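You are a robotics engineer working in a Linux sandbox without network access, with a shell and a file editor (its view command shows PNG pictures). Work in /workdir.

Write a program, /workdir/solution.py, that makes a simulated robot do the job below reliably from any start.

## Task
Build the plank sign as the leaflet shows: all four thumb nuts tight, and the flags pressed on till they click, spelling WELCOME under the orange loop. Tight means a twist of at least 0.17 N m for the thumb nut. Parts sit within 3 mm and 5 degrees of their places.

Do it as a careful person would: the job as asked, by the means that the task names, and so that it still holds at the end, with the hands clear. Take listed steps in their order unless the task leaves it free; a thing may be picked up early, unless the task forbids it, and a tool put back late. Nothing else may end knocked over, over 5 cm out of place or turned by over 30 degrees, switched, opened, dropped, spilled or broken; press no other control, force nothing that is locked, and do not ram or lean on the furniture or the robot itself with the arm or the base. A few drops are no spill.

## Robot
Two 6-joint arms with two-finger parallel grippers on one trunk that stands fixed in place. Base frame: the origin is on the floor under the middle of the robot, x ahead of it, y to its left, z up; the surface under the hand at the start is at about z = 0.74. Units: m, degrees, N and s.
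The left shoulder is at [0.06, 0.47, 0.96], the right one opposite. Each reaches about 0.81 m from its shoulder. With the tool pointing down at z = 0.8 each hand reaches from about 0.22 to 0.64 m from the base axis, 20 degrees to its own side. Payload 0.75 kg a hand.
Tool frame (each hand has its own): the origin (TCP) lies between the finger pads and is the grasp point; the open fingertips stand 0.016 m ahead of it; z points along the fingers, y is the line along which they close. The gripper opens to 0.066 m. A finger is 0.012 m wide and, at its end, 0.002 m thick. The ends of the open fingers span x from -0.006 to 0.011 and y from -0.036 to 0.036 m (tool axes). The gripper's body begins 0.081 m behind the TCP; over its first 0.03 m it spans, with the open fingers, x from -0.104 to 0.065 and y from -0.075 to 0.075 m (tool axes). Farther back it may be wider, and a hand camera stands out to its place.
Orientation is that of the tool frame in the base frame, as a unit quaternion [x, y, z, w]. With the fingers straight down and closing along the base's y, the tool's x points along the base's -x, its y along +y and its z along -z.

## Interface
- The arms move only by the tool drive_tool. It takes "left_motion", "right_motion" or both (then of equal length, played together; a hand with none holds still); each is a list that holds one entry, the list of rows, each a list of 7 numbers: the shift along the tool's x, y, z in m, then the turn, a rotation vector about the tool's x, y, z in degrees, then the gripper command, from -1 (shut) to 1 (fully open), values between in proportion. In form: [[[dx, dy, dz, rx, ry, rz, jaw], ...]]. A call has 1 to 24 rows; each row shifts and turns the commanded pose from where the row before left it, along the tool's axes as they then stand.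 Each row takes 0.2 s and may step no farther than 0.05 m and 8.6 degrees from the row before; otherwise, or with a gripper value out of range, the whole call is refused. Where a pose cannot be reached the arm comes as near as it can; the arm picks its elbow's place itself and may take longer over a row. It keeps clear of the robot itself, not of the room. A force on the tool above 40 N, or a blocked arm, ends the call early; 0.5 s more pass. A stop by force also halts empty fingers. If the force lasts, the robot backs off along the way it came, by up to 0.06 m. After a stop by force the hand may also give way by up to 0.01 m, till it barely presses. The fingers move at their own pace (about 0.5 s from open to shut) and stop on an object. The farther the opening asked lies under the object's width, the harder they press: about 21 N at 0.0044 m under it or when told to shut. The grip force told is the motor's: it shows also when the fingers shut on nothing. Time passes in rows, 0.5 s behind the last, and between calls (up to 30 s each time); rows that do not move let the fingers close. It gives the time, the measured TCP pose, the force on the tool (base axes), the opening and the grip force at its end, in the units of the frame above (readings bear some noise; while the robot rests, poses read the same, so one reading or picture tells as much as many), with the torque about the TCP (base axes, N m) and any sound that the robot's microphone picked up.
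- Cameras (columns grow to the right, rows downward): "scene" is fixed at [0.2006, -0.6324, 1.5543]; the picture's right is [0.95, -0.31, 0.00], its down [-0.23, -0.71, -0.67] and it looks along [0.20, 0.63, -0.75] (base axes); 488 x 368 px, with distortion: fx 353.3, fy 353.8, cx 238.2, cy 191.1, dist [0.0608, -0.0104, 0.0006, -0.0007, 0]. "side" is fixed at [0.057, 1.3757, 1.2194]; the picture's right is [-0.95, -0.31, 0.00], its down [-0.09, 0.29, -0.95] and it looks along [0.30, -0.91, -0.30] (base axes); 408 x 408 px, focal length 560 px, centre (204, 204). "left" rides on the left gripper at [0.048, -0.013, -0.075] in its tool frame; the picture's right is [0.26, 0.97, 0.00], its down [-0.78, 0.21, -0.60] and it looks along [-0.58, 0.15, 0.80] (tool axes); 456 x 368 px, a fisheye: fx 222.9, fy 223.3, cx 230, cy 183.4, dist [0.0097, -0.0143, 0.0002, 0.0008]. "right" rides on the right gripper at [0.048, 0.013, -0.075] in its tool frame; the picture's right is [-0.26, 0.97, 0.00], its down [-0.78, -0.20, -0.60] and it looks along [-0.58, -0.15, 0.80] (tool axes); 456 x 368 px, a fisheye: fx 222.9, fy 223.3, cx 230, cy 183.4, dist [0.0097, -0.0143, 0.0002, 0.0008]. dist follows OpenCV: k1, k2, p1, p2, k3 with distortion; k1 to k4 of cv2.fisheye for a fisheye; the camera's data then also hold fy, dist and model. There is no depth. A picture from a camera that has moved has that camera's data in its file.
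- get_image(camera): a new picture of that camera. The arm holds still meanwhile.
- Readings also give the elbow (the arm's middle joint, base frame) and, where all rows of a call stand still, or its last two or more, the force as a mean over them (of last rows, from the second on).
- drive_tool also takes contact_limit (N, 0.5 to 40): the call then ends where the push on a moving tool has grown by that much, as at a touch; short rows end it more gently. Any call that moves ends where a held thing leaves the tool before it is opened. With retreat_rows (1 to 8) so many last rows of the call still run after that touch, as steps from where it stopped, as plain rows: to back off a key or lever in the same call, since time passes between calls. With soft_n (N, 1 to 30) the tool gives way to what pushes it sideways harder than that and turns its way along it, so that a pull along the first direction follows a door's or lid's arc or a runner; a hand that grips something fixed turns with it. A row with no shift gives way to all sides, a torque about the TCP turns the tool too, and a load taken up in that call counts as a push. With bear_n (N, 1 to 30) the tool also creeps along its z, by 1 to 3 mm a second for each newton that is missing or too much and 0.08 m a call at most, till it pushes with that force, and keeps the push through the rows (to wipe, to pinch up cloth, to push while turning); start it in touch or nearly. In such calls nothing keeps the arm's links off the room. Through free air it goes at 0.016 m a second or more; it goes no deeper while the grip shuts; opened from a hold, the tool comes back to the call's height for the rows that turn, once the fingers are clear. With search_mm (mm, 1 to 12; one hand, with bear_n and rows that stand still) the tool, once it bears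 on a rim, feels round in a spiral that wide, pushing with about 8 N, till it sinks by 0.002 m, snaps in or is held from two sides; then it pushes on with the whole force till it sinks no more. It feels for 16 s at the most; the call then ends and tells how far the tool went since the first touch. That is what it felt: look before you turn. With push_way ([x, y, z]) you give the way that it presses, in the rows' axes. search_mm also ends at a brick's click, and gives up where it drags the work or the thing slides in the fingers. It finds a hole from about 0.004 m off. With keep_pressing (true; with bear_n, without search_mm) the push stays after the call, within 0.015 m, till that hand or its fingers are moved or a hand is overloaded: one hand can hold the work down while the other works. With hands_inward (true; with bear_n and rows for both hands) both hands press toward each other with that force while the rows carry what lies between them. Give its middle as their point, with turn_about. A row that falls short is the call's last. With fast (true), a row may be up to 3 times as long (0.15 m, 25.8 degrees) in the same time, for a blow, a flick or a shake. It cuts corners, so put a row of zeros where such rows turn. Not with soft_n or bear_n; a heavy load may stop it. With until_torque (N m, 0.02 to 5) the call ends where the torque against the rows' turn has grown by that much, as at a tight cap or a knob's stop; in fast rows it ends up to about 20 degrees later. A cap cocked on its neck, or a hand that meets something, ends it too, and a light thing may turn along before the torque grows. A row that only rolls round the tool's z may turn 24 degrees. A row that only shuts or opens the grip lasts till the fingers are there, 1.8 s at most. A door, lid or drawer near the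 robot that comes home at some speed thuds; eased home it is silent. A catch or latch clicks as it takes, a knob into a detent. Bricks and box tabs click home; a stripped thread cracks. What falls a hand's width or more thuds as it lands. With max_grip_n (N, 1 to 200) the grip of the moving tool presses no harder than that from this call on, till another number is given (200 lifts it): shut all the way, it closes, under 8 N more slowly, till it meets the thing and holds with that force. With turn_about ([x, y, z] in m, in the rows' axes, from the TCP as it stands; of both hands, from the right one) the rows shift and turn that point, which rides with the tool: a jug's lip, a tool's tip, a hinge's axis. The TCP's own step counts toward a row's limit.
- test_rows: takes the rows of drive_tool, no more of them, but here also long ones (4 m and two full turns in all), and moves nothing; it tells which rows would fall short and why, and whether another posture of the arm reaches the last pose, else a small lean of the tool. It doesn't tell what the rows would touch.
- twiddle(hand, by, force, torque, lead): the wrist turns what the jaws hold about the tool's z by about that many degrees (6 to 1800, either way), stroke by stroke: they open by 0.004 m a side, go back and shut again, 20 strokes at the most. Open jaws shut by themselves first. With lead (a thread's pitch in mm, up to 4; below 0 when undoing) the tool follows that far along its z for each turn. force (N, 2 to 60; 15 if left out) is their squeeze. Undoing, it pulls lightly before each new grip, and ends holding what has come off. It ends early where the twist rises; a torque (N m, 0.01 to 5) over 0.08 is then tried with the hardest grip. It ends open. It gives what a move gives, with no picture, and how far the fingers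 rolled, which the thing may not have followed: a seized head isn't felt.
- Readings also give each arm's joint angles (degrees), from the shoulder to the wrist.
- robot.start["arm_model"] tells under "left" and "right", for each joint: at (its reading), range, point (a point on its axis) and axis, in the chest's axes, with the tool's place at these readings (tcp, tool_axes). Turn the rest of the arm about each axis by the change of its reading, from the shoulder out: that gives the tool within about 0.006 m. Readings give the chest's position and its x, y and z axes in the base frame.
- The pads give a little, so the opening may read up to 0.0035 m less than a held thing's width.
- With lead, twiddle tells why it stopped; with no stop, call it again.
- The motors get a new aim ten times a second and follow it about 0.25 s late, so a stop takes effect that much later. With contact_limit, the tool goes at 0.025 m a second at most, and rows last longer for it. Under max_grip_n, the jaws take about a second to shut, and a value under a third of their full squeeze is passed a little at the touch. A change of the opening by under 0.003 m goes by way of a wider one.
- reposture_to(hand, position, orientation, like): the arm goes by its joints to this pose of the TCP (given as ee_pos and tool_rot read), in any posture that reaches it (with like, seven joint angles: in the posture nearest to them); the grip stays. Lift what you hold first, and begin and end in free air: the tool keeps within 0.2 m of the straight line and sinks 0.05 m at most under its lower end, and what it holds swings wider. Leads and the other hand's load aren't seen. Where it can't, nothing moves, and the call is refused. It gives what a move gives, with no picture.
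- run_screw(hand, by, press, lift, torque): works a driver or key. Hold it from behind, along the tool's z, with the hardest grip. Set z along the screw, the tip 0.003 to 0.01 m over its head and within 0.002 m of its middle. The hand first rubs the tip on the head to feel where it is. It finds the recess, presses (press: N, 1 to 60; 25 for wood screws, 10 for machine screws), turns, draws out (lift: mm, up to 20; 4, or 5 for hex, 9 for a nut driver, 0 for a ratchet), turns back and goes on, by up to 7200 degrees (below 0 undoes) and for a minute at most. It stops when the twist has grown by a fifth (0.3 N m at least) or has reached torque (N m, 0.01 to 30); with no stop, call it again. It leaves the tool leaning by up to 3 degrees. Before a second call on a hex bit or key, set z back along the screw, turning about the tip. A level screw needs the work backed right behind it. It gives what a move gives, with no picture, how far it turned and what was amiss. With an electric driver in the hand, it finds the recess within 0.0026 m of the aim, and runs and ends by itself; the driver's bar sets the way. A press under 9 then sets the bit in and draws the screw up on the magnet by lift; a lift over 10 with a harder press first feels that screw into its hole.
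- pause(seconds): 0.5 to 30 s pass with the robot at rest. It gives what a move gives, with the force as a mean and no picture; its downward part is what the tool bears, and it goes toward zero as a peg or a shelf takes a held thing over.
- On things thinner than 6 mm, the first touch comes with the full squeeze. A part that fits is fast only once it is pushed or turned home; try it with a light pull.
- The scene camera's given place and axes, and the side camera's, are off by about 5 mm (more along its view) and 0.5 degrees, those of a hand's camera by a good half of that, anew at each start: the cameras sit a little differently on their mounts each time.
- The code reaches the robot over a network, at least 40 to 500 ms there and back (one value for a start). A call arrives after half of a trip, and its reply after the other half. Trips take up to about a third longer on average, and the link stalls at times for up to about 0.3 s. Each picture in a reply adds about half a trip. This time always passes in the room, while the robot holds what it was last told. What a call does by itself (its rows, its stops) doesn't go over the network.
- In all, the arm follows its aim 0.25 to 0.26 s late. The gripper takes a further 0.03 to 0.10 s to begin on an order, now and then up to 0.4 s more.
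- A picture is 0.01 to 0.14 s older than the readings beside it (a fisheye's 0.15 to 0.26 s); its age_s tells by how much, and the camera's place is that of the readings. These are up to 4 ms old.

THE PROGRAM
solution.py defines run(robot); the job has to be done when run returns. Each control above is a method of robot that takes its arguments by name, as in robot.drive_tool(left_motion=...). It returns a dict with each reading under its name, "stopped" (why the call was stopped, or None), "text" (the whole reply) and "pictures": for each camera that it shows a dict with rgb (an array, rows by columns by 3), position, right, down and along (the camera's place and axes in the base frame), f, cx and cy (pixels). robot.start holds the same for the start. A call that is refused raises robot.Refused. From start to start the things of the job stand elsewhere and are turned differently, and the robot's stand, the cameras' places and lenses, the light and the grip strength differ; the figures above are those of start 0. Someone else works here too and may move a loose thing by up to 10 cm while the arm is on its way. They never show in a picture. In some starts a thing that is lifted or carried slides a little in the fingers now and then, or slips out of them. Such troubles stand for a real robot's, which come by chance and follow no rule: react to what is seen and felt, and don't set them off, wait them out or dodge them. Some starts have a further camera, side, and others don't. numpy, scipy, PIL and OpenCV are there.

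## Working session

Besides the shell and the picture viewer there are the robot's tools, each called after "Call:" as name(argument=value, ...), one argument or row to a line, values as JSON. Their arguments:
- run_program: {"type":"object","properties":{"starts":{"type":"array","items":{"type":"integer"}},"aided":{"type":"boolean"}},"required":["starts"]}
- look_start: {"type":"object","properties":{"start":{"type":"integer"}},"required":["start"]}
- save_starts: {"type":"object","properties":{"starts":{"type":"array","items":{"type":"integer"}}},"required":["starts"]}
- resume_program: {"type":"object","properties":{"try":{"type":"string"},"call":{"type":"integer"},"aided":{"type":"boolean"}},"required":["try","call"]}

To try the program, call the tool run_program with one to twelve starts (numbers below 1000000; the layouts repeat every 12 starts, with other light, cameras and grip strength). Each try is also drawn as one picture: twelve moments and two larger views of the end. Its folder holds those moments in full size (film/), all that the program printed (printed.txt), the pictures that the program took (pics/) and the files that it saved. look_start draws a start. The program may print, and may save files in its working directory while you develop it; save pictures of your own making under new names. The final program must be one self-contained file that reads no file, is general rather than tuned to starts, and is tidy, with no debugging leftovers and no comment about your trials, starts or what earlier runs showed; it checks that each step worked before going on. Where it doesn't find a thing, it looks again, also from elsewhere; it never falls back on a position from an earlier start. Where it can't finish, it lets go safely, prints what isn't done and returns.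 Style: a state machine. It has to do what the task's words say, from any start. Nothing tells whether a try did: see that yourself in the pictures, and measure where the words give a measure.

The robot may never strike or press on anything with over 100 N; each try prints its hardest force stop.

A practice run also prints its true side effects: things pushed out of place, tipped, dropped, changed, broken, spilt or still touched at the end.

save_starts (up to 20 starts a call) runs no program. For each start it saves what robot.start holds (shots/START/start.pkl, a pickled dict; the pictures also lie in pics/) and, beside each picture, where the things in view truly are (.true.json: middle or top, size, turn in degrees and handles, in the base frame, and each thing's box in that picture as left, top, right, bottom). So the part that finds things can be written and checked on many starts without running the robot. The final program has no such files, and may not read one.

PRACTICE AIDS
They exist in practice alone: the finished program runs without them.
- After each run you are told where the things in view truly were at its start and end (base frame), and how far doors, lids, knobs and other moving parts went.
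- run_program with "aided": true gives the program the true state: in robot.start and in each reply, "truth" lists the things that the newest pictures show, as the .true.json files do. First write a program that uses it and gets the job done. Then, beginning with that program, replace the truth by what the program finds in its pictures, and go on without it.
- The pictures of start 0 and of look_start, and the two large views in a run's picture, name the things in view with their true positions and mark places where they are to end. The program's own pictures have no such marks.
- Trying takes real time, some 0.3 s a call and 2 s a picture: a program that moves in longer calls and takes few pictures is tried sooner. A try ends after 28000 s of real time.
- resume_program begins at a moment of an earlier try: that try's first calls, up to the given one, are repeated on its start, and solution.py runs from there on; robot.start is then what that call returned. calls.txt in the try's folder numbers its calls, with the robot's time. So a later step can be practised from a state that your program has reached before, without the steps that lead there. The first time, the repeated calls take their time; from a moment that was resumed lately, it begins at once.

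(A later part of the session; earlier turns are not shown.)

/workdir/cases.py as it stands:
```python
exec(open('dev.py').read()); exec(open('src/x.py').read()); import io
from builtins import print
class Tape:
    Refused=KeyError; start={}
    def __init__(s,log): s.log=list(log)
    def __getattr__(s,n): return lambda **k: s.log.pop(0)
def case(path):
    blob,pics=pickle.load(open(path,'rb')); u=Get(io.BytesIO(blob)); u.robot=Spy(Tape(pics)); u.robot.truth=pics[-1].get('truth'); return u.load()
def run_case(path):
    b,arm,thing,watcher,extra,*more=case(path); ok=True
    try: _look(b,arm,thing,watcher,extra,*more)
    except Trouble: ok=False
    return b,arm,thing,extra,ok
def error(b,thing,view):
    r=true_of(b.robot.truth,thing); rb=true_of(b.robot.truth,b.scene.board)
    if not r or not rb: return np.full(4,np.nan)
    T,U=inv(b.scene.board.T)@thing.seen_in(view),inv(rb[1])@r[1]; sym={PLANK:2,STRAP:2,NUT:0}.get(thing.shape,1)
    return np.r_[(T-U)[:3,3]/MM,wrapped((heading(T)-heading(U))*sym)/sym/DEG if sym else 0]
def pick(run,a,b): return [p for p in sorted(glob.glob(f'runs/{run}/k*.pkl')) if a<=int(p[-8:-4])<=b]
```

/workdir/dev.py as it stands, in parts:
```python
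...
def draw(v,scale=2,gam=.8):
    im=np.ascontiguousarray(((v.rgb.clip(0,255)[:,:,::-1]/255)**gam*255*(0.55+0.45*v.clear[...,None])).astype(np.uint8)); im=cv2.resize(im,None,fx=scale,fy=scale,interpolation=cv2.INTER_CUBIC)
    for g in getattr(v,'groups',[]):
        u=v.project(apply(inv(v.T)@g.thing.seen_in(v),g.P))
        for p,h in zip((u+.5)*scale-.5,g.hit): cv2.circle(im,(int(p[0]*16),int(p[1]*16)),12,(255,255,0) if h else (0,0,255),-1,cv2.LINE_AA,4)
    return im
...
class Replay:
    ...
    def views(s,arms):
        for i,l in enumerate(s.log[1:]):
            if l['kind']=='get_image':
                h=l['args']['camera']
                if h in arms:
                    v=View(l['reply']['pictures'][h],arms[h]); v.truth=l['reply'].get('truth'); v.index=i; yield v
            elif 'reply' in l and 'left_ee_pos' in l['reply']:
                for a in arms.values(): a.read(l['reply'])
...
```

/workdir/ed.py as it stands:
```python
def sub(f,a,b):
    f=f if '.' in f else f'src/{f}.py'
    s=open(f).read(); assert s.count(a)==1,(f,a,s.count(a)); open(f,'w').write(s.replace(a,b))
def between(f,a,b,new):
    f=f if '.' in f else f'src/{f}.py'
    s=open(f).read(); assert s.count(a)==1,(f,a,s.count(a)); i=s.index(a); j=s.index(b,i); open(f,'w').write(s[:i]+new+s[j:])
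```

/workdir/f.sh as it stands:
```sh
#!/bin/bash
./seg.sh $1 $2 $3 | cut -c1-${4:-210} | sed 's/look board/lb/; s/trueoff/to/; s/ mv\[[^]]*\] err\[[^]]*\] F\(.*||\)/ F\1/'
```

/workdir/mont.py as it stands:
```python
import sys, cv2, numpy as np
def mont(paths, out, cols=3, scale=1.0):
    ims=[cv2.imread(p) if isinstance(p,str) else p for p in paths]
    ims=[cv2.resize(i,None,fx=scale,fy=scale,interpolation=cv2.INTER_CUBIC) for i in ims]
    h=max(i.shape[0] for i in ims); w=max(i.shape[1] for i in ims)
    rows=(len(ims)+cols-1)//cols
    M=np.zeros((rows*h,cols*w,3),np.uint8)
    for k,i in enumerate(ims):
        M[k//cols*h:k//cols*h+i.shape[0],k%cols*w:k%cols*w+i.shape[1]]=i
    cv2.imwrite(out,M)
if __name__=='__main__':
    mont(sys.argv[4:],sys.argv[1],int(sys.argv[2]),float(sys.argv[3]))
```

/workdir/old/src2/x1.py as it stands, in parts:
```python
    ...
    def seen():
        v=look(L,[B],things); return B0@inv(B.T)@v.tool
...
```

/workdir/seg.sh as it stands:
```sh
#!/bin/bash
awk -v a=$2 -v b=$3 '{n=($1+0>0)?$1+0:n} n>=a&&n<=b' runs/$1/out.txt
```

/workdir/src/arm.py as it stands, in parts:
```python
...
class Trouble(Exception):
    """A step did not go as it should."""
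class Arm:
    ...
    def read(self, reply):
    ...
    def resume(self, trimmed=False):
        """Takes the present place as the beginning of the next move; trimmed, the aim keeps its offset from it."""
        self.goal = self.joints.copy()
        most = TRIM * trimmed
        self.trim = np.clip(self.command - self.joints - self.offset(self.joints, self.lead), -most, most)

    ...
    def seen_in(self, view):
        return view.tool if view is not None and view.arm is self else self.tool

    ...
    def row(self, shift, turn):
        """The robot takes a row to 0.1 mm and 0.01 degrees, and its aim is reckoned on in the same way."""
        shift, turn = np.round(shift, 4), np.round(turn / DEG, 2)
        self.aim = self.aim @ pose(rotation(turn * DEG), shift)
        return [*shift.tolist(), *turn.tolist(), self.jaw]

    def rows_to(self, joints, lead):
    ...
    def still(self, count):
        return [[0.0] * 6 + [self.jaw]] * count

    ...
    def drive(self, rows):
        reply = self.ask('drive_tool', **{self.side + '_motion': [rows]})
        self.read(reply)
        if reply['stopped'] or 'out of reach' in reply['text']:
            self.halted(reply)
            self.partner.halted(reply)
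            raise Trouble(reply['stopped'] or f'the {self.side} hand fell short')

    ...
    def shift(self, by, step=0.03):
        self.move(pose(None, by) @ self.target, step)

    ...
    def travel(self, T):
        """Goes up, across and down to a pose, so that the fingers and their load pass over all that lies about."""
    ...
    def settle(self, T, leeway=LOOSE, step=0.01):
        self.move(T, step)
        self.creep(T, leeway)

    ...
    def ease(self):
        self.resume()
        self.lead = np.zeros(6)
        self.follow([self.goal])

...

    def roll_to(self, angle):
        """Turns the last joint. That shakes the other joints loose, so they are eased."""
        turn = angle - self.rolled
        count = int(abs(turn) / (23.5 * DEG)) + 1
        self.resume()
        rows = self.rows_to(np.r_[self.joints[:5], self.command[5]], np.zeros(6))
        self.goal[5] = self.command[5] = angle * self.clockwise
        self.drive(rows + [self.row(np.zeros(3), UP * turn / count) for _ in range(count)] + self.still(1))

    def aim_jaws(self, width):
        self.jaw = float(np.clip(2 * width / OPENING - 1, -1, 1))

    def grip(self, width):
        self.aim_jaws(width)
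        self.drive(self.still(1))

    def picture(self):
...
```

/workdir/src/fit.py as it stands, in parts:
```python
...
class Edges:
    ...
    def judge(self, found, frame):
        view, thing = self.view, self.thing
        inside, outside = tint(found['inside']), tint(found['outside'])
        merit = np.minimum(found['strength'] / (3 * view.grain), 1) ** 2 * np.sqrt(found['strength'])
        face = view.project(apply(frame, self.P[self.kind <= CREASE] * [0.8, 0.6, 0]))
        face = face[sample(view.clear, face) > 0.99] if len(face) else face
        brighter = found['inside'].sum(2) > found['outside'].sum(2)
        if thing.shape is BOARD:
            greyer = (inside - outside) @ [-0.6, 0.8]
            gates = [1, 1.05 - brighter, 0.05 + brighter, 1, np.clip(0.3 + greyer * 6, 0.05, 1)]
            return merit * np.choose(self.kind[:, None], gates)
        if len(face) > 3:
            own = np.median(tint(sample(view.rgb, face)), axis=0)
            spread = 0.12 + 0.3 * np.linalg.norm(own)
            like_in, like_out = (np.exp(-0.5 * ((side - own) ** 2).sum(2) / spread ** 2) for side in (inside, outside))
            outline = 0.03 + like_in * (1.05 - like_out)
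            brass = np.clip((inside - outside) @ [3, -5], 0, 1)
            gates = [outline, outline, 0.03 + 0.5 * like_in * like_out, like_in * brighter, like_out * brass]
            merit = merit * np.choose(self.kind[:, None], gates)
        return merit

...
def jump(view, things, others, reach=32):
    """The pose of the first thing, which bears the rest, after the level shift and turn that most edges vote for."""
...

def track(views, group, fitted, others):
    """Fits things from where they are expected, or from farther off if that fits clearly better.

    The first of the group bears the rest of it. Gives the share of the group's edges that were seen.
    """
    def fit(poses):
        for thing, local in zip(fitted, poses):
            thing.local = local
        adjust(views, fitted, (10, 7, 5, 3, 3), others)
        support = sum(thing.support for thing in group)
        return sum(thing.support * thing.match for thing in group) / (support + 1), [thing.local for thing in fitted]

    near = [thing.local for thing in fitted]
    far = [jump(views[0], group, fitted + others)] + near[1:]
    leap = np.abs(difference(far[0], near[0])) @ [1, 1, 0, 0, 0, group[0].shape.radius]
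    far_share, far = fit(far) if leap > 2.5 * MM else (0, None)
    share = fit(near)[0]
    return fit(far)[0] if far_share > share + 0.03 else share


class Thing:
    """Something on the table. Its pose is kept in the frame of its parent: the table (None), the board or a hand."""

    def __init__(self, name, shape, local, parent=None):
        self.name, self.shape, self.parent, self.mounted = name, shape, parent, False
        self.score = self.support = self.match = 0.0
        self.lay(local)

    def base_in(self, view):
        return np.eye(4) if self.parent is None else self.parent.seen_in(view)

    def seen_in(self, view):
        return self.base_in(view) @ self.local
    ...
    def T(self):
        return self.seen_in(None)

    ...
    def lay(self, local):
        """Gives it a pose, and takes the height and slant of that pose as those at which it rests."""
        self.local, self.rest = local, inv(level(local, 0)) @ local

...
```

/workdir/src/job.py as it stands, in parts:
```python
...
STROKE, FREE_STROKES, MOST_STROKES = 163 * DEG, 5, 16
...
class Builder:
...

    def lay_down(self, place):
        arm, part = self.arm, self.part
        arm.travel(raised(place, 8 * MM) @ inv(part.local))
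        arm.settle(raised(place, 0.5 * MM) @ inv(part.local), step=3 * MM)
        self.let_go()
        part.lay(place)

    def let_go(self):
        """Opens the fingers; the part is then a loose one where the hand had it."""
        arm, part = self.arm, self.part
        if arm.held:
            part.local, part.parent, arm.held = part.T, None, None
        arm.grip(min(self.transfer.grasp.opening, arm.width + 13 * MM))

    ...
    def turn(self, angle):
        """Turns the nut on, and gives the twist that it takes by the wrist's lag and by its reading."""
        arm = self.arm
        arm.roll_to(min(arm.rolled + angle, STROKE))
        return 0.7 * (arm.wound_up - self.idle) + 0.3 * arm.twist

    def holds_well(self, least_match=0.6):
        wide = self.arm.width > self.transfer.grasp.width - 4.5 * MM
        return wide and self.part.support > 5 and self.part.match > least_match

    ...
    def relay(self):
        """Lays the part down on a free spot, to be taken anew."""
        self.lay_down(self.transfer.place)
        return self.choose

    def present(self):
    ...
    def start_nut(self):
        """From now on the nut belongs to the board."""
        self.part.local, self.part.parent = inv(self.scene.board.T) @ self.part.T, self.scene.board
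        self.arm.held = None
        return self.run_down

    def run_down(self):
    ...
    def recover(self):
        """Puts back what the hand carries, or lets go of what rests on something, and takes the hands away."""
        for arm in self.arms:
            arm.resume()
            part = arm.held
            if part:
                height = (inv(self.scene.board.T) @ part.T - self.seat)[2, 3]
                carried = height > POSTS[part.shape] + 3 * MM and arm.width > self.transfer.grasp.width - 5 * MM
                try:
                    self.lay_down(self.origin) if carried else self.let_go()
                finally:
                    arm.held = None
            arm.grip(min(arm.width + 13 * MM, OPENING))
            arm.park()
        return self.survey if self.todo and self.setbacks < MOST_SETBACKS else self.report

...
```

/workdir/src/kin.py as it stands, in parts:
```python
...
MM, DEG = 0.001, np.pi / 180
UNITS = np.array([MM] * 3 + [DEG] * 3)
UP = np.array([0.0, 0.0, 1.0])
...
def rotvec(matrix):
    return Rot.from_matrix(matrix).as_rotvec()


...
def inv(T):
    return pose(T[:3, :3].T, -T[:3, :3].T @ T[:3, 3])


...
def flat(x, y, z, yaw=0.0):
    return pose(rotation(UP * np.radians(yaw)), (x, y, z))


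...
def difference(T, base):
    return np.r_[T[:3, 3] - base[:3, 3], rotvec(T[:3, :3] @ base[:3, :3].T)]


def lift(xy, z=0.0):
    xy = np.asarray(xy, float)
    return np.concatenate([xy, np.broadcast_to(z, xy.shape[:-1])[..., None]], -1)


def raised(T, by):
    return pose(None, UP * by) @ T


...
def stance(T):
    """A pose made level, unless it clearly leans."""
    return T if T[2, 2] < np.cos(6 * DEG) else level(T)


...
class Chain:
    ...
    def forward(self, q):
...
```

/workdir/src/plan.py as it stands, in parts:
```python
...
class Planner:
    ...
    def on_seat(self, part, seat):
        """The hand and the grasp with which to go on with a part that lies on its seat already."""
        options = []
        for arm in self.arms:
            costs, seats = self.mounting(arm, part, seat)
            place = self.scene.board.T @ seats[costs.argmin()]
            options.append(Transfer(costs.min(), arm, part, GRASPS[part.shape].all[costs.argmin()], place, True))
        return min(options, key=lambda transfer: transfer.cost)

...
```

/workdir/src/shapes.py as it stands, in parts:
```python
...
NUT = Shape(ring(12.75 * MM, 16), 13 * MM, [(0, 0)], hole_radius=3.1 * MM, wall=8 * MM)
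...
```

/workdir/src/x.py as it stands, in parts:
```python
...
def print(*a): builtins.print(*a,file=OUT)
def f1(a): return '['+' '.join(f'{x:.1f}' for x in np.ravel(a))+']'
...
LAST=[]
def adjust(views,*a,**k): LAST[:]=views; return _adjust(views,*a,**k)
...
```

```bash
cd /workdir && cat dev.py | head -20; cat > w34.py <<'E'
exec(open('cases.py').read())
import re,sys
from multiprocessing import Pool
def cases(runs,lo,hi):
    out=[]
    for d in runs:
        for l in open(d+'/out.txt'):
            m=re.match(r'  (\d+) look .*\|\| nut m(\S+)/\S+ err.*tilt (\d+)',l)
            if m and lo<=float(m[2])<hi and int(m[3])<30: out.append((f'{d}/k{int(m[1]):04d}.pkl',float(m[2])))
    return out
def one(c):
    b,arm,thing,extra,ok=run_case(c[0]); nut=arm.held or list(extra)[0]
    cv2.imwrite(f'/tmp/n_{c[0][14:16]}_{c[0][-8:-4]}.jpg',draw(LAST[0]))
    return c[0][5:],c[1],nut.match,error(b,nut,LAST[0]),bool(arm.held)
if __name__=='__main__':
    C=cases(sorted(glob.glob('runs/033_*')),float(sys.argv[1]),float(sys.argv[2]))[::int(sys.argv[3]) if len(sys.argv)>3 else 1]
    with Pool(8) as p: R=p.map(one,C)
    for r in R: print(r[0],f'{r[1]:.2f} -> {r[2]:.2f}',f1(r[3][:3]),'held' if r[4] else '')
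    print(len(R),np.mean([r[1] for r in R]),np.mean([r[2] for r in R]))
E
nproc; python3 w34.py 0 0.7 | tail -70
```

```text
import pickle,sys,glob,time,os
for f in os.environ.get('SRC','kin shapes cam fit arm calib find scene plan drag job').split():
    if os.path.exists(f'/workdir/src/{f}.py'): exec(compile(open(f'/workdir/src/{f}.py').read(),f'src/{f}.py','exec'))
from mont import mont
np.set_printoptions(precision=2,suppress=True,linewidth=200)
SC=np.array([MM]*3+[DEG]*3)
def draw(v,scale=2,gam=.8):
    im=np.ascontiguousarray(((v.rgb.clip(0,255)[:,:,::-1]/255)**gam*255*(0.55+0.45*v.clear[...,None])).astype(np.uint8)); im=cv2.resize(im,None,fx=scale,fy=scale,interpolation=cv2.INTER_CUBIC)
    for g in getattr(v,'groups',[]):
        u=v.project(apply(inv(v.T)@g.thing.seen_in(v),g.P))
        for p,h in zip((u+.5)*scale-.5,g.hit): cv2.circle(im,(int(p[0]*16),int(p[1]*16)),12,(255,255,0) if h else (0,0,255),-1,cv2.LINE_AA,4)
    return im
def true_poses(truth):
    out=[]
    for t in truth:
        n=t['name']; x,y,z=t['centre']; yaw=t['yaw']; top=t['foot_top_z'][1]
        if 'board' in n: T=flat(x,y,.754,yaw)@pose(None,(0,-.0205,0)); s=BOARD
        elif 'black' in n: T=flat(x,y,z if t['tilt'] else top-.0075,yaw)@pose(None,(-.0085,0,0)); s=ARROW
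        elif 'plank' in n: T=flat(x,y,top,yaw); s=PLANK
        elif 'strap' in n: T=flat(x,y,top,yaw+90); s=STRAP
2
033_start33/k0363.pkl 0.55 -> 0.55 [-2.1 0.1 0.8] held
033_start33/k0547.pkl 0.53 -> 0.53 [-1.0 -0.3 -1.9] held
033_start33/k0769.pkl 0.32 -> 0.32 [1.6 -1.4 0.0] held
033_start33/k0771.pkl 0.52 -> 0.52 [1.1 -1.0 -0.5] held
033_start33/k0775.pkl 0.69 -> 0.69 [1.1 -0.8 -0.1] held
033_start33/k0807.pkl 0.55 -> 0.55 [0.7 -1.5 -0.2] held
033_start33/k0816.pkl 0.69 -> 0.69 [0.7 -0.5 0.2] held
033_start34/k0856.pkl 0.55 -> 0.55 [1.0 -0.7 0.6] held
033_start34/k0858.pkl 0.55 -> 0.55 [1.6 -0.8 -0.1] held
033_start34/k0864.pkl 0.60 -> 0.60 [1.0 -0.3 0.9] held
033_start34/k0875.pkl 0.66 -> 0.66 [1.8 -0.9 0.3] held
033_start35/k0561.pkl 0.33 -> 0.33 [-0.6 -0.3 -3.1] 
033_start35/k0925.pkl 0.49 -> 0.49 [0.0 -1.4 0.5] held
033_start35/k1112.pkl 0.60 -> 0.60 [-0.4 0.3 1.9] held
033_start36/k0783.pkl 0.60 -> 0.60 [2.5 0.2 0.1] held
033_start36/k0897.pkl 0.55 -> 0.55 [0.9 -1.0 1.0] held
033_start38/k1176.pkl 0.60 -> 0.60 [2.5 -1.4 0.2] held
033_start39/k0361.pkl 0.66 -> 0.66 [-0.9 0.1 0.2] held
033_start39/k0806.pkl 0.69 -> 0.69 [-0.1 -2.0 1.9] held
033_start41/k0369.pkl 0.60 -> 0.60 [-0.1 -1.1 2.0] held
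033_start41/k0755.pkl 0.66 -> 0.66 [1.2 -2.1 -1.1] held
033_start41/k0855.pkl 0.37 -> 0.37 [0.5 -0.1 -4.2] 
033_start42/k0604.pkl 0.36 -> 0.36 [-3.0 2.2 2.6] held
033_start42/k0606.pkl 0.46 -> 0.46 [-3.0 1.7 1.6] held
033_start42/k0615.pkl 0.39 -> 0.39 [-3.4 2.0 2.6] held
033_start42/k0617.pkl 0.28 -> 0.28 [-4.3 2.5 0.6] held
033_start42/k0626.pkl 0.64 -> 0.64 [-3.9 1.7 0.8] held
033_start42/k0633.pkl 0.46 -> 0.46 [-4.2 2.5 2.0] held
033_start42/k0900.pkl 0.66 -> 0.66 [2.0 -0.1 0.1] held
033_start43/k0435.pkl 0.55 -> 0.55 [-1.5 -0.6 0.5] held
033_start43/k0634.pkl 0.64 -> 0.64 [-0.9 0.9 0.5] held
033_start43/k0848.pkl 0.60 -> 0.60 [2.0 -0.7 -0.7] held
32 0.54375 0.5448125024188281
```

```bash
cd /workdir && cat > /tmp/d.py <<'E'
import cv2,numpy as np,sys
ims=[]
for n in sys.argv[1:]:
    im=cv2.imread(f'/tmp/n_{n}.jpg')[230:430,360:560]
    im=((im/255)**.7*255).astype(np.uint8)
    im=cv2.resize(im,None,fx=1.7,fy=1.7,interpolation=cv2.INTER_CUBIC); cv2.putText(im,n,(5,20),0,.7,(255,255,255),2); ims.append(im)
cv2.imwrite('/tmp/m.png',np.vstack([np.hstack(ims[i:i+4]) for i in range(0,len(ims),4)]))
E
python3 /tmp/d.py 35_0561 41_0855 42_0604 42_0617 33_0769 33_0363 34_0856 35_0925
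```

```text
(no output)
```

View /tmp/m.png

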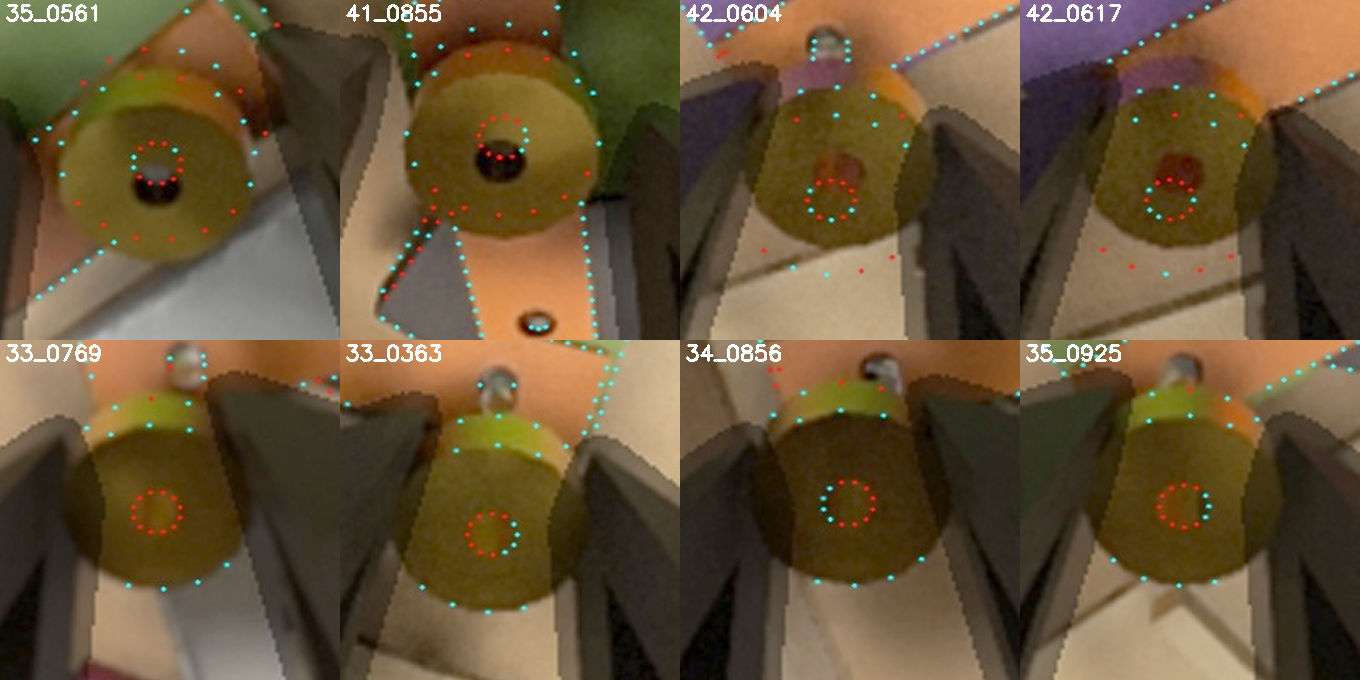

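```bash
cd /workdir && cp -r src old/src_033 && cat > e1.py <<'E'
from ed import *
between('fit','def track(','class Thing:','''def track(views, group, fitted, others):
    """Fits things from where they are expected, or from farther off if that fits clearly better.

    The first of the group bears the rest of it. Gives the share of the group's edges that were seen.
    """
    def fit(poses, reaches, judged):
        for thing, local in zip(fitted, poses):
            thing.local = local
        adjust(views, fitted, reaches, others)
        return share_seen(judged), [thing.local for thing in fitted]

    def fit_best(usual, unusual, reaches, judged, margin):
        share, poses = max([(0, None)] + [fit(start, reaches, judged) for start in unusual], key=lambda found: found[0])
        if share > fit(usual, reaches, judged)[0] + margin:
            fit(poses, reaches, judged)

    near = [thing.local for thing in fitted]
    far = [jump(views[0], group, fitted + others)] + near[1:]
    leap = np.abs(difference(far[0], near[0])) @ [1, 1, 0, 0, 0, group[0].shape.radius]
    fit_best(near, [far] if leap > 2.5 * MM else [], (10, 7, 5, 3, 3), group, 0.03)
    *rest, last = [thing.local for thing in fitted]
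    if fitted[-1].shape is NUT and fitted[-1].match < 0.8:
        wall_for_rim = [rest + [last @ flat(0, 0, rise)] for rise in (-5 * MM, 5 * MM)]
        fit_best(rest + [last], wall_for_rim, (4, 3, 3), fitted[-1:], 0.08)
    return share_seen(group)


def share_seen(things):
    return sum(thing.support * thing.match for thing in things) / (sum(thing.support for thing in things) + 1)


''')
sub('fit','''            gates = [1, 1.05 - brighter, 0.05 + brighter, 1, np.clip(0.3 + greyer * 6, 0.05, 1)]
''','''            on_wood = (np.abs(inside - outside).max(2) < 0.12) & (found['outside'].sum(2) > 0.65 * found['inside'].sum(2))
            off_the_brink = (self.P @ thing.seen_in(view)[0, :3] > -0.05)[:, None]
            gates = [on_wood | off_the_brink, 1.05 - brighter, 0.05 + brighter, 1, np.clip(0.3 + greyer * 6, 0.05, 1)]
''')
E
cat ed.py; python3 e1.py; python3 w34.py 0 0.7 | tail -70
```

```text
def sub(f,a,b):
    f=f if '.' in f else f'src/{f}.py'
    s=open(f).read(); assert s.count(a)==1,(f,a,s.count(a)); open(f,'w').write(s.replace(a,b))
def between(f,a,b,new):
    f=f if '.' in f else f'src/{f}.py'
    s=open(f).read(); assert s.count(a)==1,(f,a,s.count(a)); i=s.index(a); j=s.index(b,i); open(f,'w').write(s[:i]+new+s[j:])
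033_start33/k0363.pkl 0.55 -> 0.55 [-2.1 0.1 0.8] held
033_start33/k0547.pkl 0.53 -> 0.58 [-1.0 -0.2 -1.9] held
033_start33/k0769.pkl 0.32 -> 0.32 [1.4 -1.4 0.3] held
033_start33/k0771.pkl 0.52 -> 0.52 [1.1 -1.0 -0.5] held
033_start33/k0775.pkl 0.69 -> 0.75 [1.1 -0.9 -0.2] held
033_start33/k0807.pkl 0.55 -> 0.55 [0.6 -1.6 -0.2] held
033_start33/k0816.pkl 0.69 -> 0.77 [0.7 -0.5 0.2] held
033_start34/k0856.pkl 0.55 -> 0.55 [1.0 -0.7 0.6] held
033_start34/k0858.pkl 0.55 -> 0.55 [1.6 -0.8 -0.1] held
033_start34/k0864.pkl 0.60 -> 0.60 [1.0 -0.3 0.8] held
033_start34/k0875.pkl 0.66 -> 0.66 [1.8 -0.9 0.3] held
033_start35/k0561.pkl 0.33 -> 0.87 [-1.1 0.0 0.2] 
033_start35/k0925.pkl 0.49 -> 0.55 [0.0 -1.4 0.5] held
033_start35/k1112.pkl 0.60 -> 0.60 [-0.4 0.3 1.9] held
033_start36/k0783.pkl 0.60 -> 0.60 [2.5 0.1 0.1] held
033_start36/k0897.pkl 0.55 -> 0.55 [1.0 -1.0 0.8] held
033_start38/k1176.pkl 0.60 -> 0.60 [2.5 -1.4 0.2] held
033_start39/k0361.pkl 0.66 -> 0.66 [-0.6 -0.0 0.3] held
033_start39/k0806.pkl 0.69 -> 0.74 [0.1 -2.1 1.8] held
033_start41/k0369.pkl 0.60 -> 0.60 [-0.2 -0.9 1.9] held
033_start41/k0755.pkl 0.66 -> 0.66 [1.3 -2.1 -1.2] held
033_start41/k0855.pkl 0.37 -> 0.95 [0.4 0.7 -0.3] 
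033_start42/k0604.pkl 0.36 -> 0.77 [-0.7 -0.2 1.1] held
033_start42/k0606.pkl 0.46 -> 0.94 [-0.4 -0.7 0.6] held
033_start42/k0615.pkl 0.39 -> 1.00 [-0.9 -0.7 1.1] held
033_start42/k0617.pkl 0.28 -> 1.00 [-1.8 -0.4 -0.2] held
033_start42/k0626.pkl 0.64 -> 1.00 [-1.6 -1.1 -0.2] held
033_start42/k0633.pkl 0.46 -> 1.00 [-2.2 -0.1 -0.8] held
033_start42/k0900.pkl 0.66 -> 0.66 [1.9 -0.2 0.2] held
033_start43/k0435.pkl 0.55 -> 0.52 [-1.5 -0.6 0.5] held
033_start43/k0634.pkl 0.64 -> 0.64 [-0.9 0.9 0.5] held
033_start43/k0848.pkl 0.60 -> 0.60 [2.0 -0.7 -0.8] held
32 0.54375 0.6860447024080953
```

```bash
cd /workdir && cat > w35.py <<'E'
exec(open('cases.py').read())
import re,sys
from multiprocessing import Pool
def cases(runs):
    out=[]
    for d in runs:
        k=0
        for l in open(d+'/out.txt'):
            m=re.match(r'  (\d+) look board m(\S+)/.*\|\| purple m(\S+)/\S+ err\[([^]]*)\]',l)
            if m and k<3: k+=1; out.append((f'{d}/k{int(m[1]):04d}.pkl',m[2],m[4]))
    return out
def one(c):
    b,arm,thing,extra,ok=run_case(c[0]); p=arm.held or list(extra)[0]
    return c[0][5:],c[1],c[2],thing.match,error(b,p,LAST[0])
if __name__=='__main__':
    C=cases(sorted(glob.glob('runs/033_*')))
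    with Pool(2) as p: R=p.map(one,C)
    for r in R: print(r[0][9:],r[1],r[2],'->',f'{r[3]:.2f}',f1(r[4]))
E
python3 w35.py
```

```text
32/k0138.pkl 0.83 -0.6 0.1 0.4 0.6 -> 0.84 [-0.6 0.1 0.4 0.6]
32/k0141.pkl 0.80 -0.5 0.7 0.4 0.8 -> 0.80 [-0.5 0.7 0.4 0.8]
32/k0151.pkl 0.83 -0.7 0.9 0.3 0.2 -> 0.82 [-0.7 0.9 0.3 0.2]
33/k0111.pkl 0.85 -2.1 -0.8 0.1 0.6 -> 0.85 [-2.1 -0.8 0.1 0.6]
33/k0114.pkl 0.87 -1.8 0.1 -0.4 0.9 -> 0.87 [-1.8 0.1 -0.4 0.9]
33/k0122.pkl 0.84 -2.2 0.2 -1.0 0.1 -> 0.84 [-2.2 0.2 -1.0 0.1]
34/k0185.pkl 0.84 -0.3 0.4 0.4 -0.2 -> 0.84 [-0.3 0.4 0.4 -0.2]
34/k0188.pkl 0.80 -0.2 0.9 -0.4 -0.5 -> 0.80 [-0.2 0.9 -0.4 -0.5]
34/k0194.pkl 0.76 0.7 2.1 0.7 -0.5 -> 0.76 [0.7 2.1 0.7 -0.5]
35/k0145.pkl 0.96 2.0 -0.4 -2.7 0.7 -> 0.91 [1.9 -0.3 -2.5 0.7]
35/k0148.pkl 0.94 2.1 -1.2 -3.3 1.0 -> 0.85 [2.9 -2.3 -5.3 0.7]
35/k0153.pkl 0.90 2.4 -1.4 -2.9 0.7 -> 0.87 [2.4 -1.3 -2.8 0.6]
36/k0109.pkl 0.93 -0.5 0.3 -1.4 -0.1 -> 0.92 [-0.5 0.3 -1.4 -0.1]
36/k0112.pkl 0.90 -0.1 -0.1 0.2 -0.2 -> 0.90 [-0.1 -0.1 0.2 -0.2]
36/k0120.pkl 0.93 -0.6 0.7 -0.2 -1.0 -> 0.94 [-0.6 0.7 -0.2 -1.0]
37/k0114.pkl 0.94 -1.3 -0.1 -0.7 -0.4 -> 0.94 [-1.3 -0.1 -0.7 -0.4]
37/k0117.pkl 0.90 -0.6 0.5 -1.1 -0.1 -> 0.90 [-0.6 0.5 -1.1 -0.1]
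37/k0124.pkl 0.89 -0.4 0.5 -0.7 -0.1 -> 0.89 [-0.4 0.5 -0.7 -0.1]
38/k0132.pkl 0.93 -1.8 0.8 -0.6 -0.3 -> 0.92 [-1.8 0.8 -0.6 -0.3]
38/k0135.pkl 0.94 -7.1 1.0 -8.8 0.9 -> 0.89 [-1.6 0.5 -1.5 -0.2]
38/k0145.pkl 0.85 -7.0 1.2 -9.0 1.1 -> 0.77 [-6.5 -0.4 -8.7 0.5]
39/k0124.pkl 0.88 -2.0 0.7 -1.6 -0.1 -> 0.88 [-2.1 0.7 -1.6 -0.1]
39/k0127.pkl 0.87 -0.7 0.2 -1.6 0.0 -> 0.87 [-0.7 0.2 -1.6 0.0]
39/k0130.pkl 0.87 -1.1 0.8 -0.7 0.1 -> 0.87 [-1.1 0.8 -0.7 0.1]
40/k0109.pkl 0.95 -2.1 0.9 -2.5 0.5 -> 0.96 [-0.8 1.1 -0.5 0.3]
40/k0112.pkl 0.92 -1.7 1.0 -1.6 0.1 -> 0.91 [-0.7 1.3 0.1 -0.1]
40/k0118.pkl 0.92 -1.6 1.1 -2.0 0.3 -> 0.92 [-0.3 0.3 -0.4 -0.1]
41/k0086.pkl 0.99 0.3 -0.1 0.4 -0.1 -> 0.98 [0.3 -0.1 0.4 -0.1]
41/k0089.pkl 0.97 0.4 -0.1 0.5 0.1 -> 0.97 [0.3 0.0 0.8 0.1]
41/k0095.pkl 0.98 0.8 -0.1 -1.0 0.1 -> 0.97 [0.6 0.3 -0.5 -0.1]
42/k0131.pkl 0.94 -1.7 0.3 0.5 0.4 -> 0.94 [-1.7 0.3 0.5 0.4]
42/k0134.pkl 0.88 -0.2 0.2 -0.2 -0.1 -> 0.88 [-0.2 0.2 -0.2 -0.1]
42/k0139.pkl 0.90 -0.7 -0.5 -0.1 0.2 -> 0.90 [-0.7 -0.5 -0.1 0.2]
43/k0181.pkl 0.92 -0.8 0.0 0.7 -0.6 -> 0.92 [-0.8 0.0 0.7 -0.6]
43/k0184.pkl 0.87 0.6 0.8 0.2 -0.0 -> 0.87 [0.6 0.8 0.2 -0.0]
43/k0192.pkl 0.88 -0.4 0.7 -0.1 0.0 -> 0.88 [-0.4 0.7 -0.1 0.0]
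```

```bash
cd /workdir && cat > /tmp/e.py <<'E'
exec(open('/workdir/cases.py').read())
ims=[]
for c in sys.argv[1:]:
    b,arm,thing,extra,ok=run_case(c); ims.append(np.hstack([draw(v,1.5) for v in LAST]))
    print([f1(difference(v.tool,v.reckoned)/UNITS) for v in LAST],f1(thing.T[:3,3]*1e3),f1(rotvec(stance(thing.T)[:3,:3])/DEG))
cv2.imwrite('/tmp/m.png',np.vstack(ims))
E
python3 /tmp/e.py runs/033_start35/k0145.pkl runs/033_start35/k0148.pkl; ./f.sh 033_start35 140 215 200 | sed 's/F\[[^]]*\] ||//' | head -40
```

```text
['[-0.0 -0.0 -0.0 0.0 0.0 0.0]', '[-4.7 4.1 1.3 -0.8 -0.5 -0.7]'] [339.3 -15.4 754.2] [0.0 0.0 91.5]
['[-0.0 0.0 -0.0 0.0 0.0 -0.0]', '[0.5 0.8 1.2 -0.1 -0.1 0.2]'] [337.3 -16.0 756.2] [0.0 0.0 91.9]
141 t=268 PRESENT
  145 lb m0.96/189  purple m0.98/181 err[2.0 -0.4 -2.7 0.7] to[-2.2 0.6 47.0 -1.0] tilt 0
      gaps [-0.2 1.0 45.1] [-0.2 -0.6 43.6] hand [-1.3 0.3 -0.0 -0.2 0.1 0.2] w39.5
145 t=276 THREAD
  148 lb m0.94/181  purple m0.98/185 err[2.1 -1.2 -3.3 1.0] to[-1.2 0.6 37.0 -1.0] tilt 2
      gaps [0.9 -0.5 29.2] [0.8 -0.7 38.2] hand [-1.1 0.2 -0.0 -0.3 0.1 0.2] w39.5
  153 lb m0.90/161  purple m0.98/184 err[2.4 -1.4 -2.9 0.7] to[-1.2 1.6 34.0 -1.0] tilt 2
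      gaps [1.3 1.0 26.1] [1.1 -0.6 36.0] hand [-1.2 0.3 -0.1 -0.1 0.1 0.2] w39.5
  159 lb m0.91/169  purple m0.97/185 err[2.1 -1.5 -3.2 -0.1] to[-1.2 0.6 33.0 0.0] tilt 2
      gaps [1.0 -0.6 25.0] [0.8 -1.3 34.5] hand [-1.1 0.3 -0.1 0.0 0.1 0.2] w39.5
  169 lb m0.96/157  purple m0.97/184 err[2.1 -1.0 -3.1 0.0] to[-0.2 2.5 35.0 0.0] tilt 2
      gaps [2.0 1.5 27.3] [1.9 1.5 36.5] hand [-1.1 0.3 0.0 -0.2 0.1 0.2] w39.5
  175 lb m0.89/163  purple m0.97/185 err[2.0 -1.8 -3.0 0.1] to[-1.2 1.6 35.0 0.0] tilt 2
      gaps [0.9 -0.4 27.7] [0.7 -0.0 36.4] hand [-1.1 0.3 0.0 -0.2 0.1 0.2] w39.5
      wiggle 9 left 2.6 F[3.4 -4.4 3.5]
  186 lb m0.93/158  purple m0.97/185 err[2.5 -2.1 -2.8 -0.2] to[-1.6 2.5 18.0 1.0] tilt 2
      gaps [1.0 -1.4 9.0] [0.7 2.3 21.5] hand [-0.0 0.3 -0.3 -0.1 -1.0 0.1] w39.5
  189 lb m0.95/157  purple m1.00/184 err[1.0 0.5 -1.4 0.6] to[-0.6 1.5 23.0 0.0] tilt 3
      gaps [0.6 0.3 14.0] [0.2 3.7 29.2] hand [-0.8 0.3 -0.4 0.5 -0.9 0.0] w39.5
  198 lb m0.97/162  purple m0.98/185 err[0.3 0.6 -1.2 0.3] to[-0.6 -0.5 20.0 0.0] tilt 2
      gaps [-0.2 -0.5 12.1] [-0.5 0.8 25.5] hand [-0.2 0.3 -0.5 0.7 -0.9 0.0] w39.5
      wiggle 4 left 5.3 F[2.0 -4.1 -5.2]
  204 lb m0.94/163  purple m0.99/190 err[0.4 0.1 -0.2 -0.1] to[0.3 -1.5 18.0 0.0] tilt 2
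      gaps [0.9 -1.1 11.1] [0.6 -1.7 24.5] hand [-1.0 0.3 -0.7 1.0 -2.8 0.1] w39.5
  207 lb m0.95/158  purple m0.99/188 err[0.8 0.5 -1.5 0.0] to[-0.6 -0.5 23.0 0.0] tilt 3
      gaps [0.3 -0.1 14.4] [-0.0 0.1 28.6] hand [-0.8 0.3 -0.6 0.7 -2.8 0.1] w39.5
  213 lb m0.94/161  purple m0.99/188 err[0.2 0.5 -0.3 -0.0] to[0.3 -1.5 20.0 0.0] tilt 2
      gaps [0.7 -1.0 12.9] [0.4 -1.1 26.4] hand [-0.7 0.3 -0.6 0.9 -2.7 0.1] w39.5
      wiggle 7 left 0.5 F[3.5 -8.2 -4.6]
```

View /tmp/m.png

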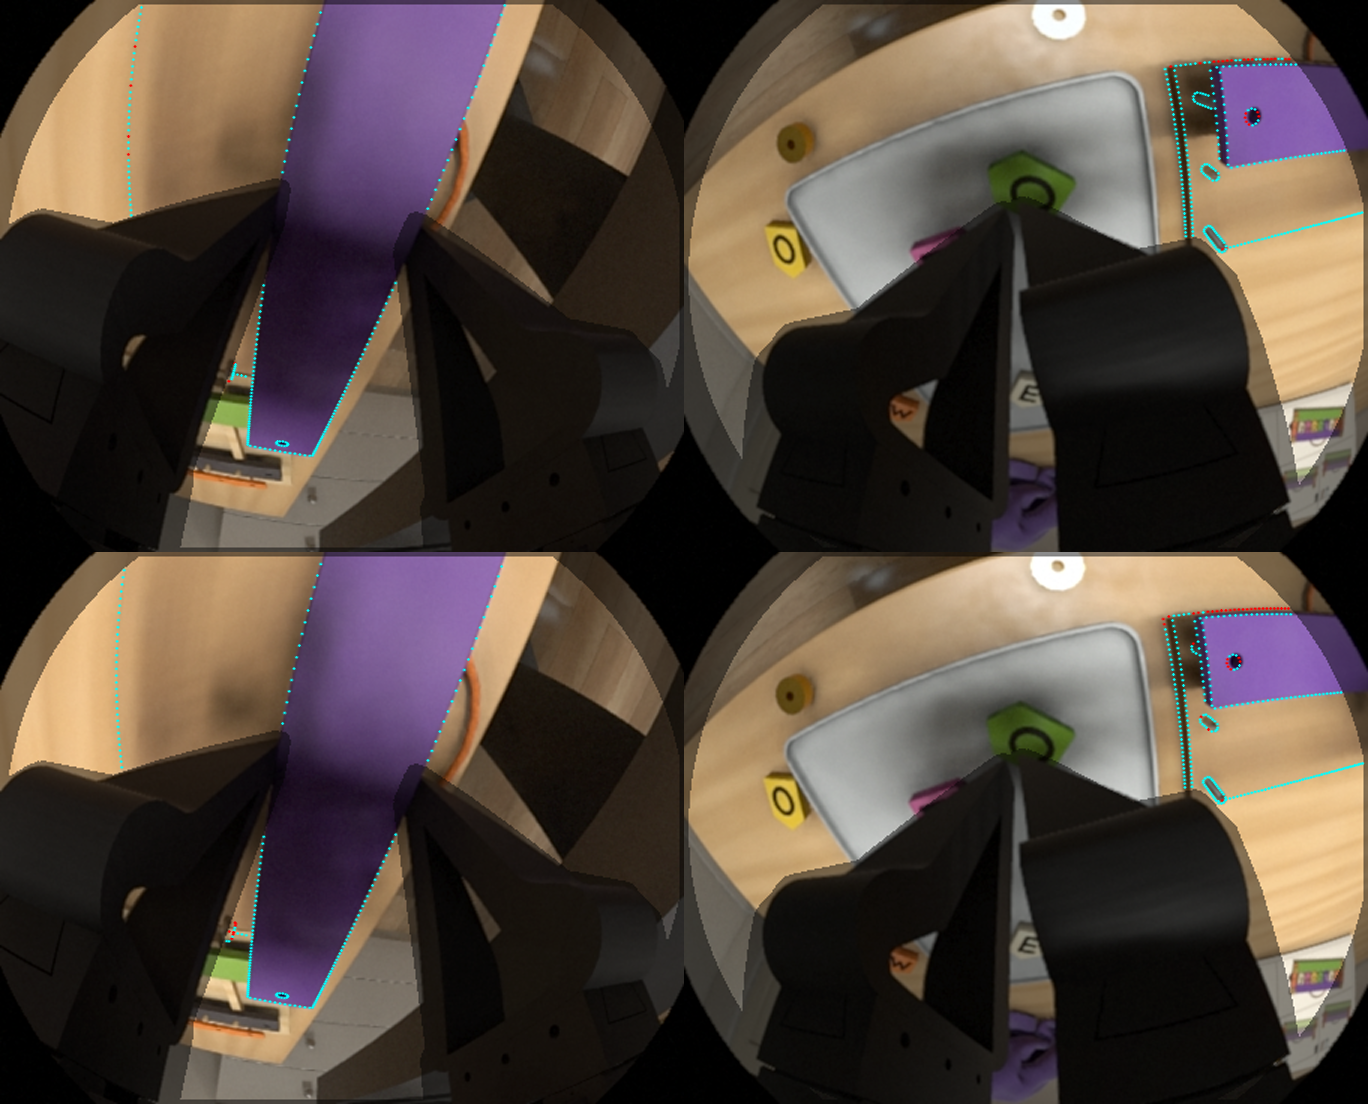

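```bash
cd /workdir && cat > e1.py <<'E'
from ed import *
between('arm','    def roll_to(','    def aim_jaws(','''    def roll_to(self, angle, lean=(0, 0, 0)):
        """Turns the last joint. That shakes the other joints loose, so they are eased but for a slight lean."""
        turn = angle - self.rolled
        count = int(abs(turn) / (23.5 * DEG)) + 1
        self.resume()
        joints = self.joints + np.linalg.lstsq(self.forward(self.joints)[1][:, :6], np.r_[lean, 0, 0, 0], rcond=1e-3)[0]
        rows = self.rows_to(np.r_[joints[:5], self.command[5]], np.zeros(6))
        self.goal[5] = self.command[5] = angle * self.clockwise
        self.drive(rows + [self.row(np.zeros(3), UP * turn / count) for _ in range(count)] + self.still(1))

''')
sub('arm','''    def grip(self, width):
''','''    def grip(self, width):
        if self.wound_up > 0.35:
            self.ease()
''')
between('job','    def lay_down(','    def let_go(','''    def set_down(self, place):
        """Lowers the held part onto a place; tells whether it got there."""
        arm, part = self.arm, self.part
        arm.travel(raised(place, 10 * MM) @ inv(part.local))
        arm.settle(raised(place, 0.5 * MM) @ inv(part.local), step=3 * MM)
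        return (part.T - place)[2, 3] < 6 * MM

''')
sub('job','''        self.lay_down(self.transfer.place)
        return self.choose
''','''        if not self.set_down(self.transfer.place):
            self.arm.ease()
            self.arm.shift(0.03 * UP)
            raise Trouble(f'something lies where the {self.part.name} was to go')
        self.let_go()
        self.part.lay(self.transfer.place)
        return self.choose
''')
sub('job','''        for arm in self.arms:
            arm.resume()
            part = arm.held
''','''        for arm in sorted(self.arms, key=lambda arm: bool(arm.held)):
            arm.resume()
            part = arm.held
''')
sub('job','''                    self.lay_down(self.origin) if carried else self.let_go()
''','''                    if carried:
                        self.set_down(self.origin)
                    self.let_go()
''')
sub('job','''        """Turns the nut on, and gives the twist that it takes by the wrist's lag and by its reading."""
        arm = self.arm
        arm.roll_to(min(arm.rolled + angle, STROKE))
''','''        """Turns the nut on, and gives the twist that it takes by the wrist's lag and by its reading.

        The hand leans down on the thread, and back to where the stud stood at first, as the board tends to wander.
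        """
        arm = self.arm
        back = np.clip((self.origin - self.scene.board.T @ self.seat)[:2, 3] / 2, -2 * MM, 2 * MM)
        arm.roll_to(min(arm.rolled + angle, STROKE), lift(back, -2 * MM))
''')
sub('job','''        self.arm.held = None
        return self.run_down
''','''        self.arm.held, self.origin = None, self.scene.board.T @ self.seat
        return self.run_down
''')
E
python3 e1.py; grep -n "def lift" -A4 src/kin.py; cat runs/03[13]*/out.txt | grep "^    bo m" | tr ' ' '\n' | grep -A1 "^nu$" | grep "^m" | sort | uniq -c | tr '\n' ' '; cat src/find.py
```

```text
58:def lift(xy, z=0.0):
59-    xy = np.asarray(xy, float)
60-    return np.concatenate([xy, np.broadcast_to(z, xy.shape[:-1])[..., None]], -1)
61-
62-
      1 m0.62       1 m0.65       1 m0.69       1 m0.70       1 m0.76       1 m0.78       1 m0.80       3 m0.81       1 m0.82       2 m0.83       4 m0.84       3 m0.85       1 m0.86       1 m0.87       8 m0.88       9 m0.89      12 m0.90      11 m0.91      21 m0.92      17 m0.93      34 m0.94      28 m0.95      26 m0.96      27 m0.97      11 m0.98      24 m0.99      38 m1.00 from scipy.optimize import linear_sum_assignment

WHOLE_TABLE = (0.19, -0.66), (0.78, 0.76)
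OVAL = ring(1.0, 16) * [8.5, 12] + [0, 2.5]
STROKES = {'W': [(-10, 14), (-5, -9), (0, 8), (5, -9), (10, 14)], 'L': [(-7, 14), (-7, -9), (8, -9)],
           'E': [(8, 14), (-7, 14), (-7, 2.5), (6, 2.5), (-7, 2.5), (-7, -9), (8, -9)],
           'C': OVAL[2:15], 'O': np.r_[OVAL, OVAL[:1]], 'M': [(-9, -9), (-9, 14), (0, -3), (9, 14), (9, -9)]}
TINTS = {'purple plank': (0.14, 0.94), 'black plank': (-0.17, 0.33), 'green plank': (-0.47, -0.42),
         'strap': (0.38, -0.31), 'tray': (-0.2, 0.35), 'board': (0.06, -0.06),
         'W': (0.41, -0.4), 'E': (-0.13, 0.16), 'L': (0.21, 0.99), 'C': (-0.47, -0.52), 'O': (0, -0.64), 'M': (0.42, 0.64)}


def mean_over(weights):
    return weights / weights.sum()


def gap_to_line(points, line):
    line = np.asarray(line, float)
    a, along = line[:-1], np.diff(line, axis=0)
    offset = points[..., None, :2] - a
    share = np.clip((offset * along).sum(-1) / (along ** 2).sum(-1), 0, 1)
    return np.linalg.norm(offset - share[..., None] * along, axis=-1).min(-1)


def table_tint(views):
    grid = Grid((0.27, -0.5), (0.65, 0.6), 5 * MM)
    flats = [grid.flatten(view, TABLE) for view in views]
    return np.median([np.median(tint(image[detail > 0.1]), axis=0) for image, detail in flats], axis=0)


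class Mosaic:
    """What several pictures show at a given height over the table: tint against the table's, dark spots and edges."""

    grid = Grid(*WHOLE_TABLE, 1.6 * MM)

    def __init__(self, views, height):
        self.height = np.broadcast_to(height, self.grid.size)
        layers, total = 0, 1e-9
        for view in views:
            image, detail = self.grid.flatten(view, height)
            image = cv2.GaussianBlur(image, (0, 0), 0.6)
            a, b = (cv2.Sobel(np.sqrt(image + 10), -1, *order, scale=1 / 8) for order in ((0, 1), (1, 0)))
            strength = (a * a + b * b).sum(2) + 0.05
            light = np.log(image.mean(2) + 10)
            dark = cv2.GaussianBlur(light, (0, 0), 3) - light
            share = cv2.erode(detail, np.ones((3, 3))) ** 2
            layers = layers + share[..., None] * np.dstack([
                tint(image) - view.arm.wood, dark, (a * a - b * b).sum(2) / strength, 2 * (a * b).sum(2) / strength])
            total = total + share
        layers = (layers / total[..., None]).astype(np.float32)
        self.tint, self.dark, self.edges = layers[..., :2], layers[..., 2], (layers[..., 3], layers[..., 4])
        self.seen = total > 1e-4

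    def like(self, name):
        own = np.array(TINTS[name])
        spread = 0.1 + 0.2 * np.linalg.norm(own)
        return (np.exp(-0.5 * ((self.tint - own) ** 2).sum(2) / spread ** 2) * self.seen).astype(np.float32)

    def scan(self, shape, span, marks, allowed, count):
        """The best places for a shape. marks gives, for points in its frame, pairs of a layer and its weights."""
        cell = self.grid.cell
        half = int((shape.radius + 10 * MM) / cell)
        around = lift(np.moveaxis(np.indices((2 * half + 1,) * 2) - half, 0, -1) * cell)
        step = min(7 * MM / shape.radius, 8 * DEG)
        blur = np.hypot(1.3 * MM, np.linalg.norm(around, axis=2) * step / 3)
        yaws, scores = np.arange(0, span * DEG, step), []
        for yaw in yaws:
            local = around @ rotation(UP * yaw)
            gaps = local[..., :2] @ shape.normals.T - shape.offsets
            rim = mean_over(np.exp(-0.5 * (gaps.max(2) / blur) ** 2) / blur)
            way = 2 * (np.arctan2(*shape.normals.T[::-1])[gaps.argmax(2)] + yaw)
            terms = [*zip(self.edges, (rim * np.cos(way), rim * np.sin(way))), *marks(local, gaps.max(2))]
            scores.append(sum(cv2.filter2D(layer, -1, weights.astype(np.float32), borderType=cv2.BORDER_CONSTANT)
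                              for layer, weights in terms))
        best, found = np.where(allowed, np.max(scores, axis=0), -1), []
        for _ in range(count):
            at = np.unravel_index(best.argmax(), best.shape)
            T = flat(*self.grid.places[at], self.height[at], yaws[np.argmax([score[at] for score in scores])] / DEG)
            found.append((float(best[at]), T))
            best[shape.distance(apply(inv(T), lift(self.grid.places))) < 12 * MM] = -1
        return found

    def painted(self, name, shape, allowed, count=1):
        like = self.like(name)

        def marks(local, gap):
            return [(like, mean_over(gap < -2 * MM) - 0.7 * mean_over((gap > 3 * MM) & (gap < 9 * MM)))]

        return self.scan(shape, 360 if shape is ARROW else 180, marks, allowed, count)

    def boards(self, allowed):
        wood, red = self.like('board'), np.clip(self.tint[..., 0], -0.1, 0.3)

        def marks(local, gap):
            off = gap_to_line(local, LOOP[1:-1])
            return [(wood, 0.5 * mean_over(gap < 0)),
                    (red, 3 * (mean_over(off < 2.5 * MM) - mean_over((off > 5 * MM) & (off < 10 * MM) & (gap > 0))))]

        return self.scan(BOARD, 360, marks, allowed, 1)

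    def slide(self, T, parts):
        """The board's pose after the shift along its length with which the colours of its parts agree best."""
        shifts = np.arange(-0.05, 0.05, 1 * MM)[:, None, None] * T[:3, 0]
        score = 0
        for part in parts:
            face = Grid(part.shape.outline.min(0), part.shape.outline.max(0), 2.5 * MM).places.reshape(-1, 2)
            score += self.grid.lookup(self.like(part.name), apply(T @ part.local, lift(face)) + shifts).mean(1)
        return pose(None, shifts[cv2.GaussianBlur(score, (0, 0), 2).argmax(), 0]) @ T

    def nuts(self, allowed, count):
        def marks(local, gap):
            radius = np.linalg.norm(local, axis=2)
            return [(np.minimum(self.dark, 0.15), 2 * (mean_over(radius < 2.5 * MM) - mean_over(np.abs(gap + 6 * MM) < 2 * MM)))]

        return self.scan(NUT, 1, marks, allowed, count)

    def flags(self, letters, allowed):
        """One place for each of these letters, by outline, colour and strokes."""
        places = self.scan(FLAG, 360, lambda local, gap: [], allowed, len(letters) + 8)
        face = Grid((-13 * MM, -16 * MM), (13 * MM, 18 * MM), 1 * MM).places
        merits = []
        for letter in letters:
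            ink = np.exp(-0.5 * (gap_to_line(face / MM, STROKES[letter]) / 1.8) ** 2) * (-1 if letter == 'L' else 1)
            like, row = self.like(letter), []
            for outline, T in places:
                spots = apply(T, lift(face))
                writing = max(np.corrcoef(ink.ravel(), self.grid.lookup(self.dark, spots + nudge).ravel() + 1e-9 * ink.ravel())[0, 1]
                              for nudge in lift(np.r_[ring(1.5 * MM, 6), [[0, 0]]]))
                row.append(outline + 0.7 * writing + 0.5 * np.percentile(self.grid.lookup(like, spots), 70))
            merits.append(row)
        return [(merits[row][column], places[column][1]) for row, column in zip(*linear_sum_assignment(merits, True))]
```

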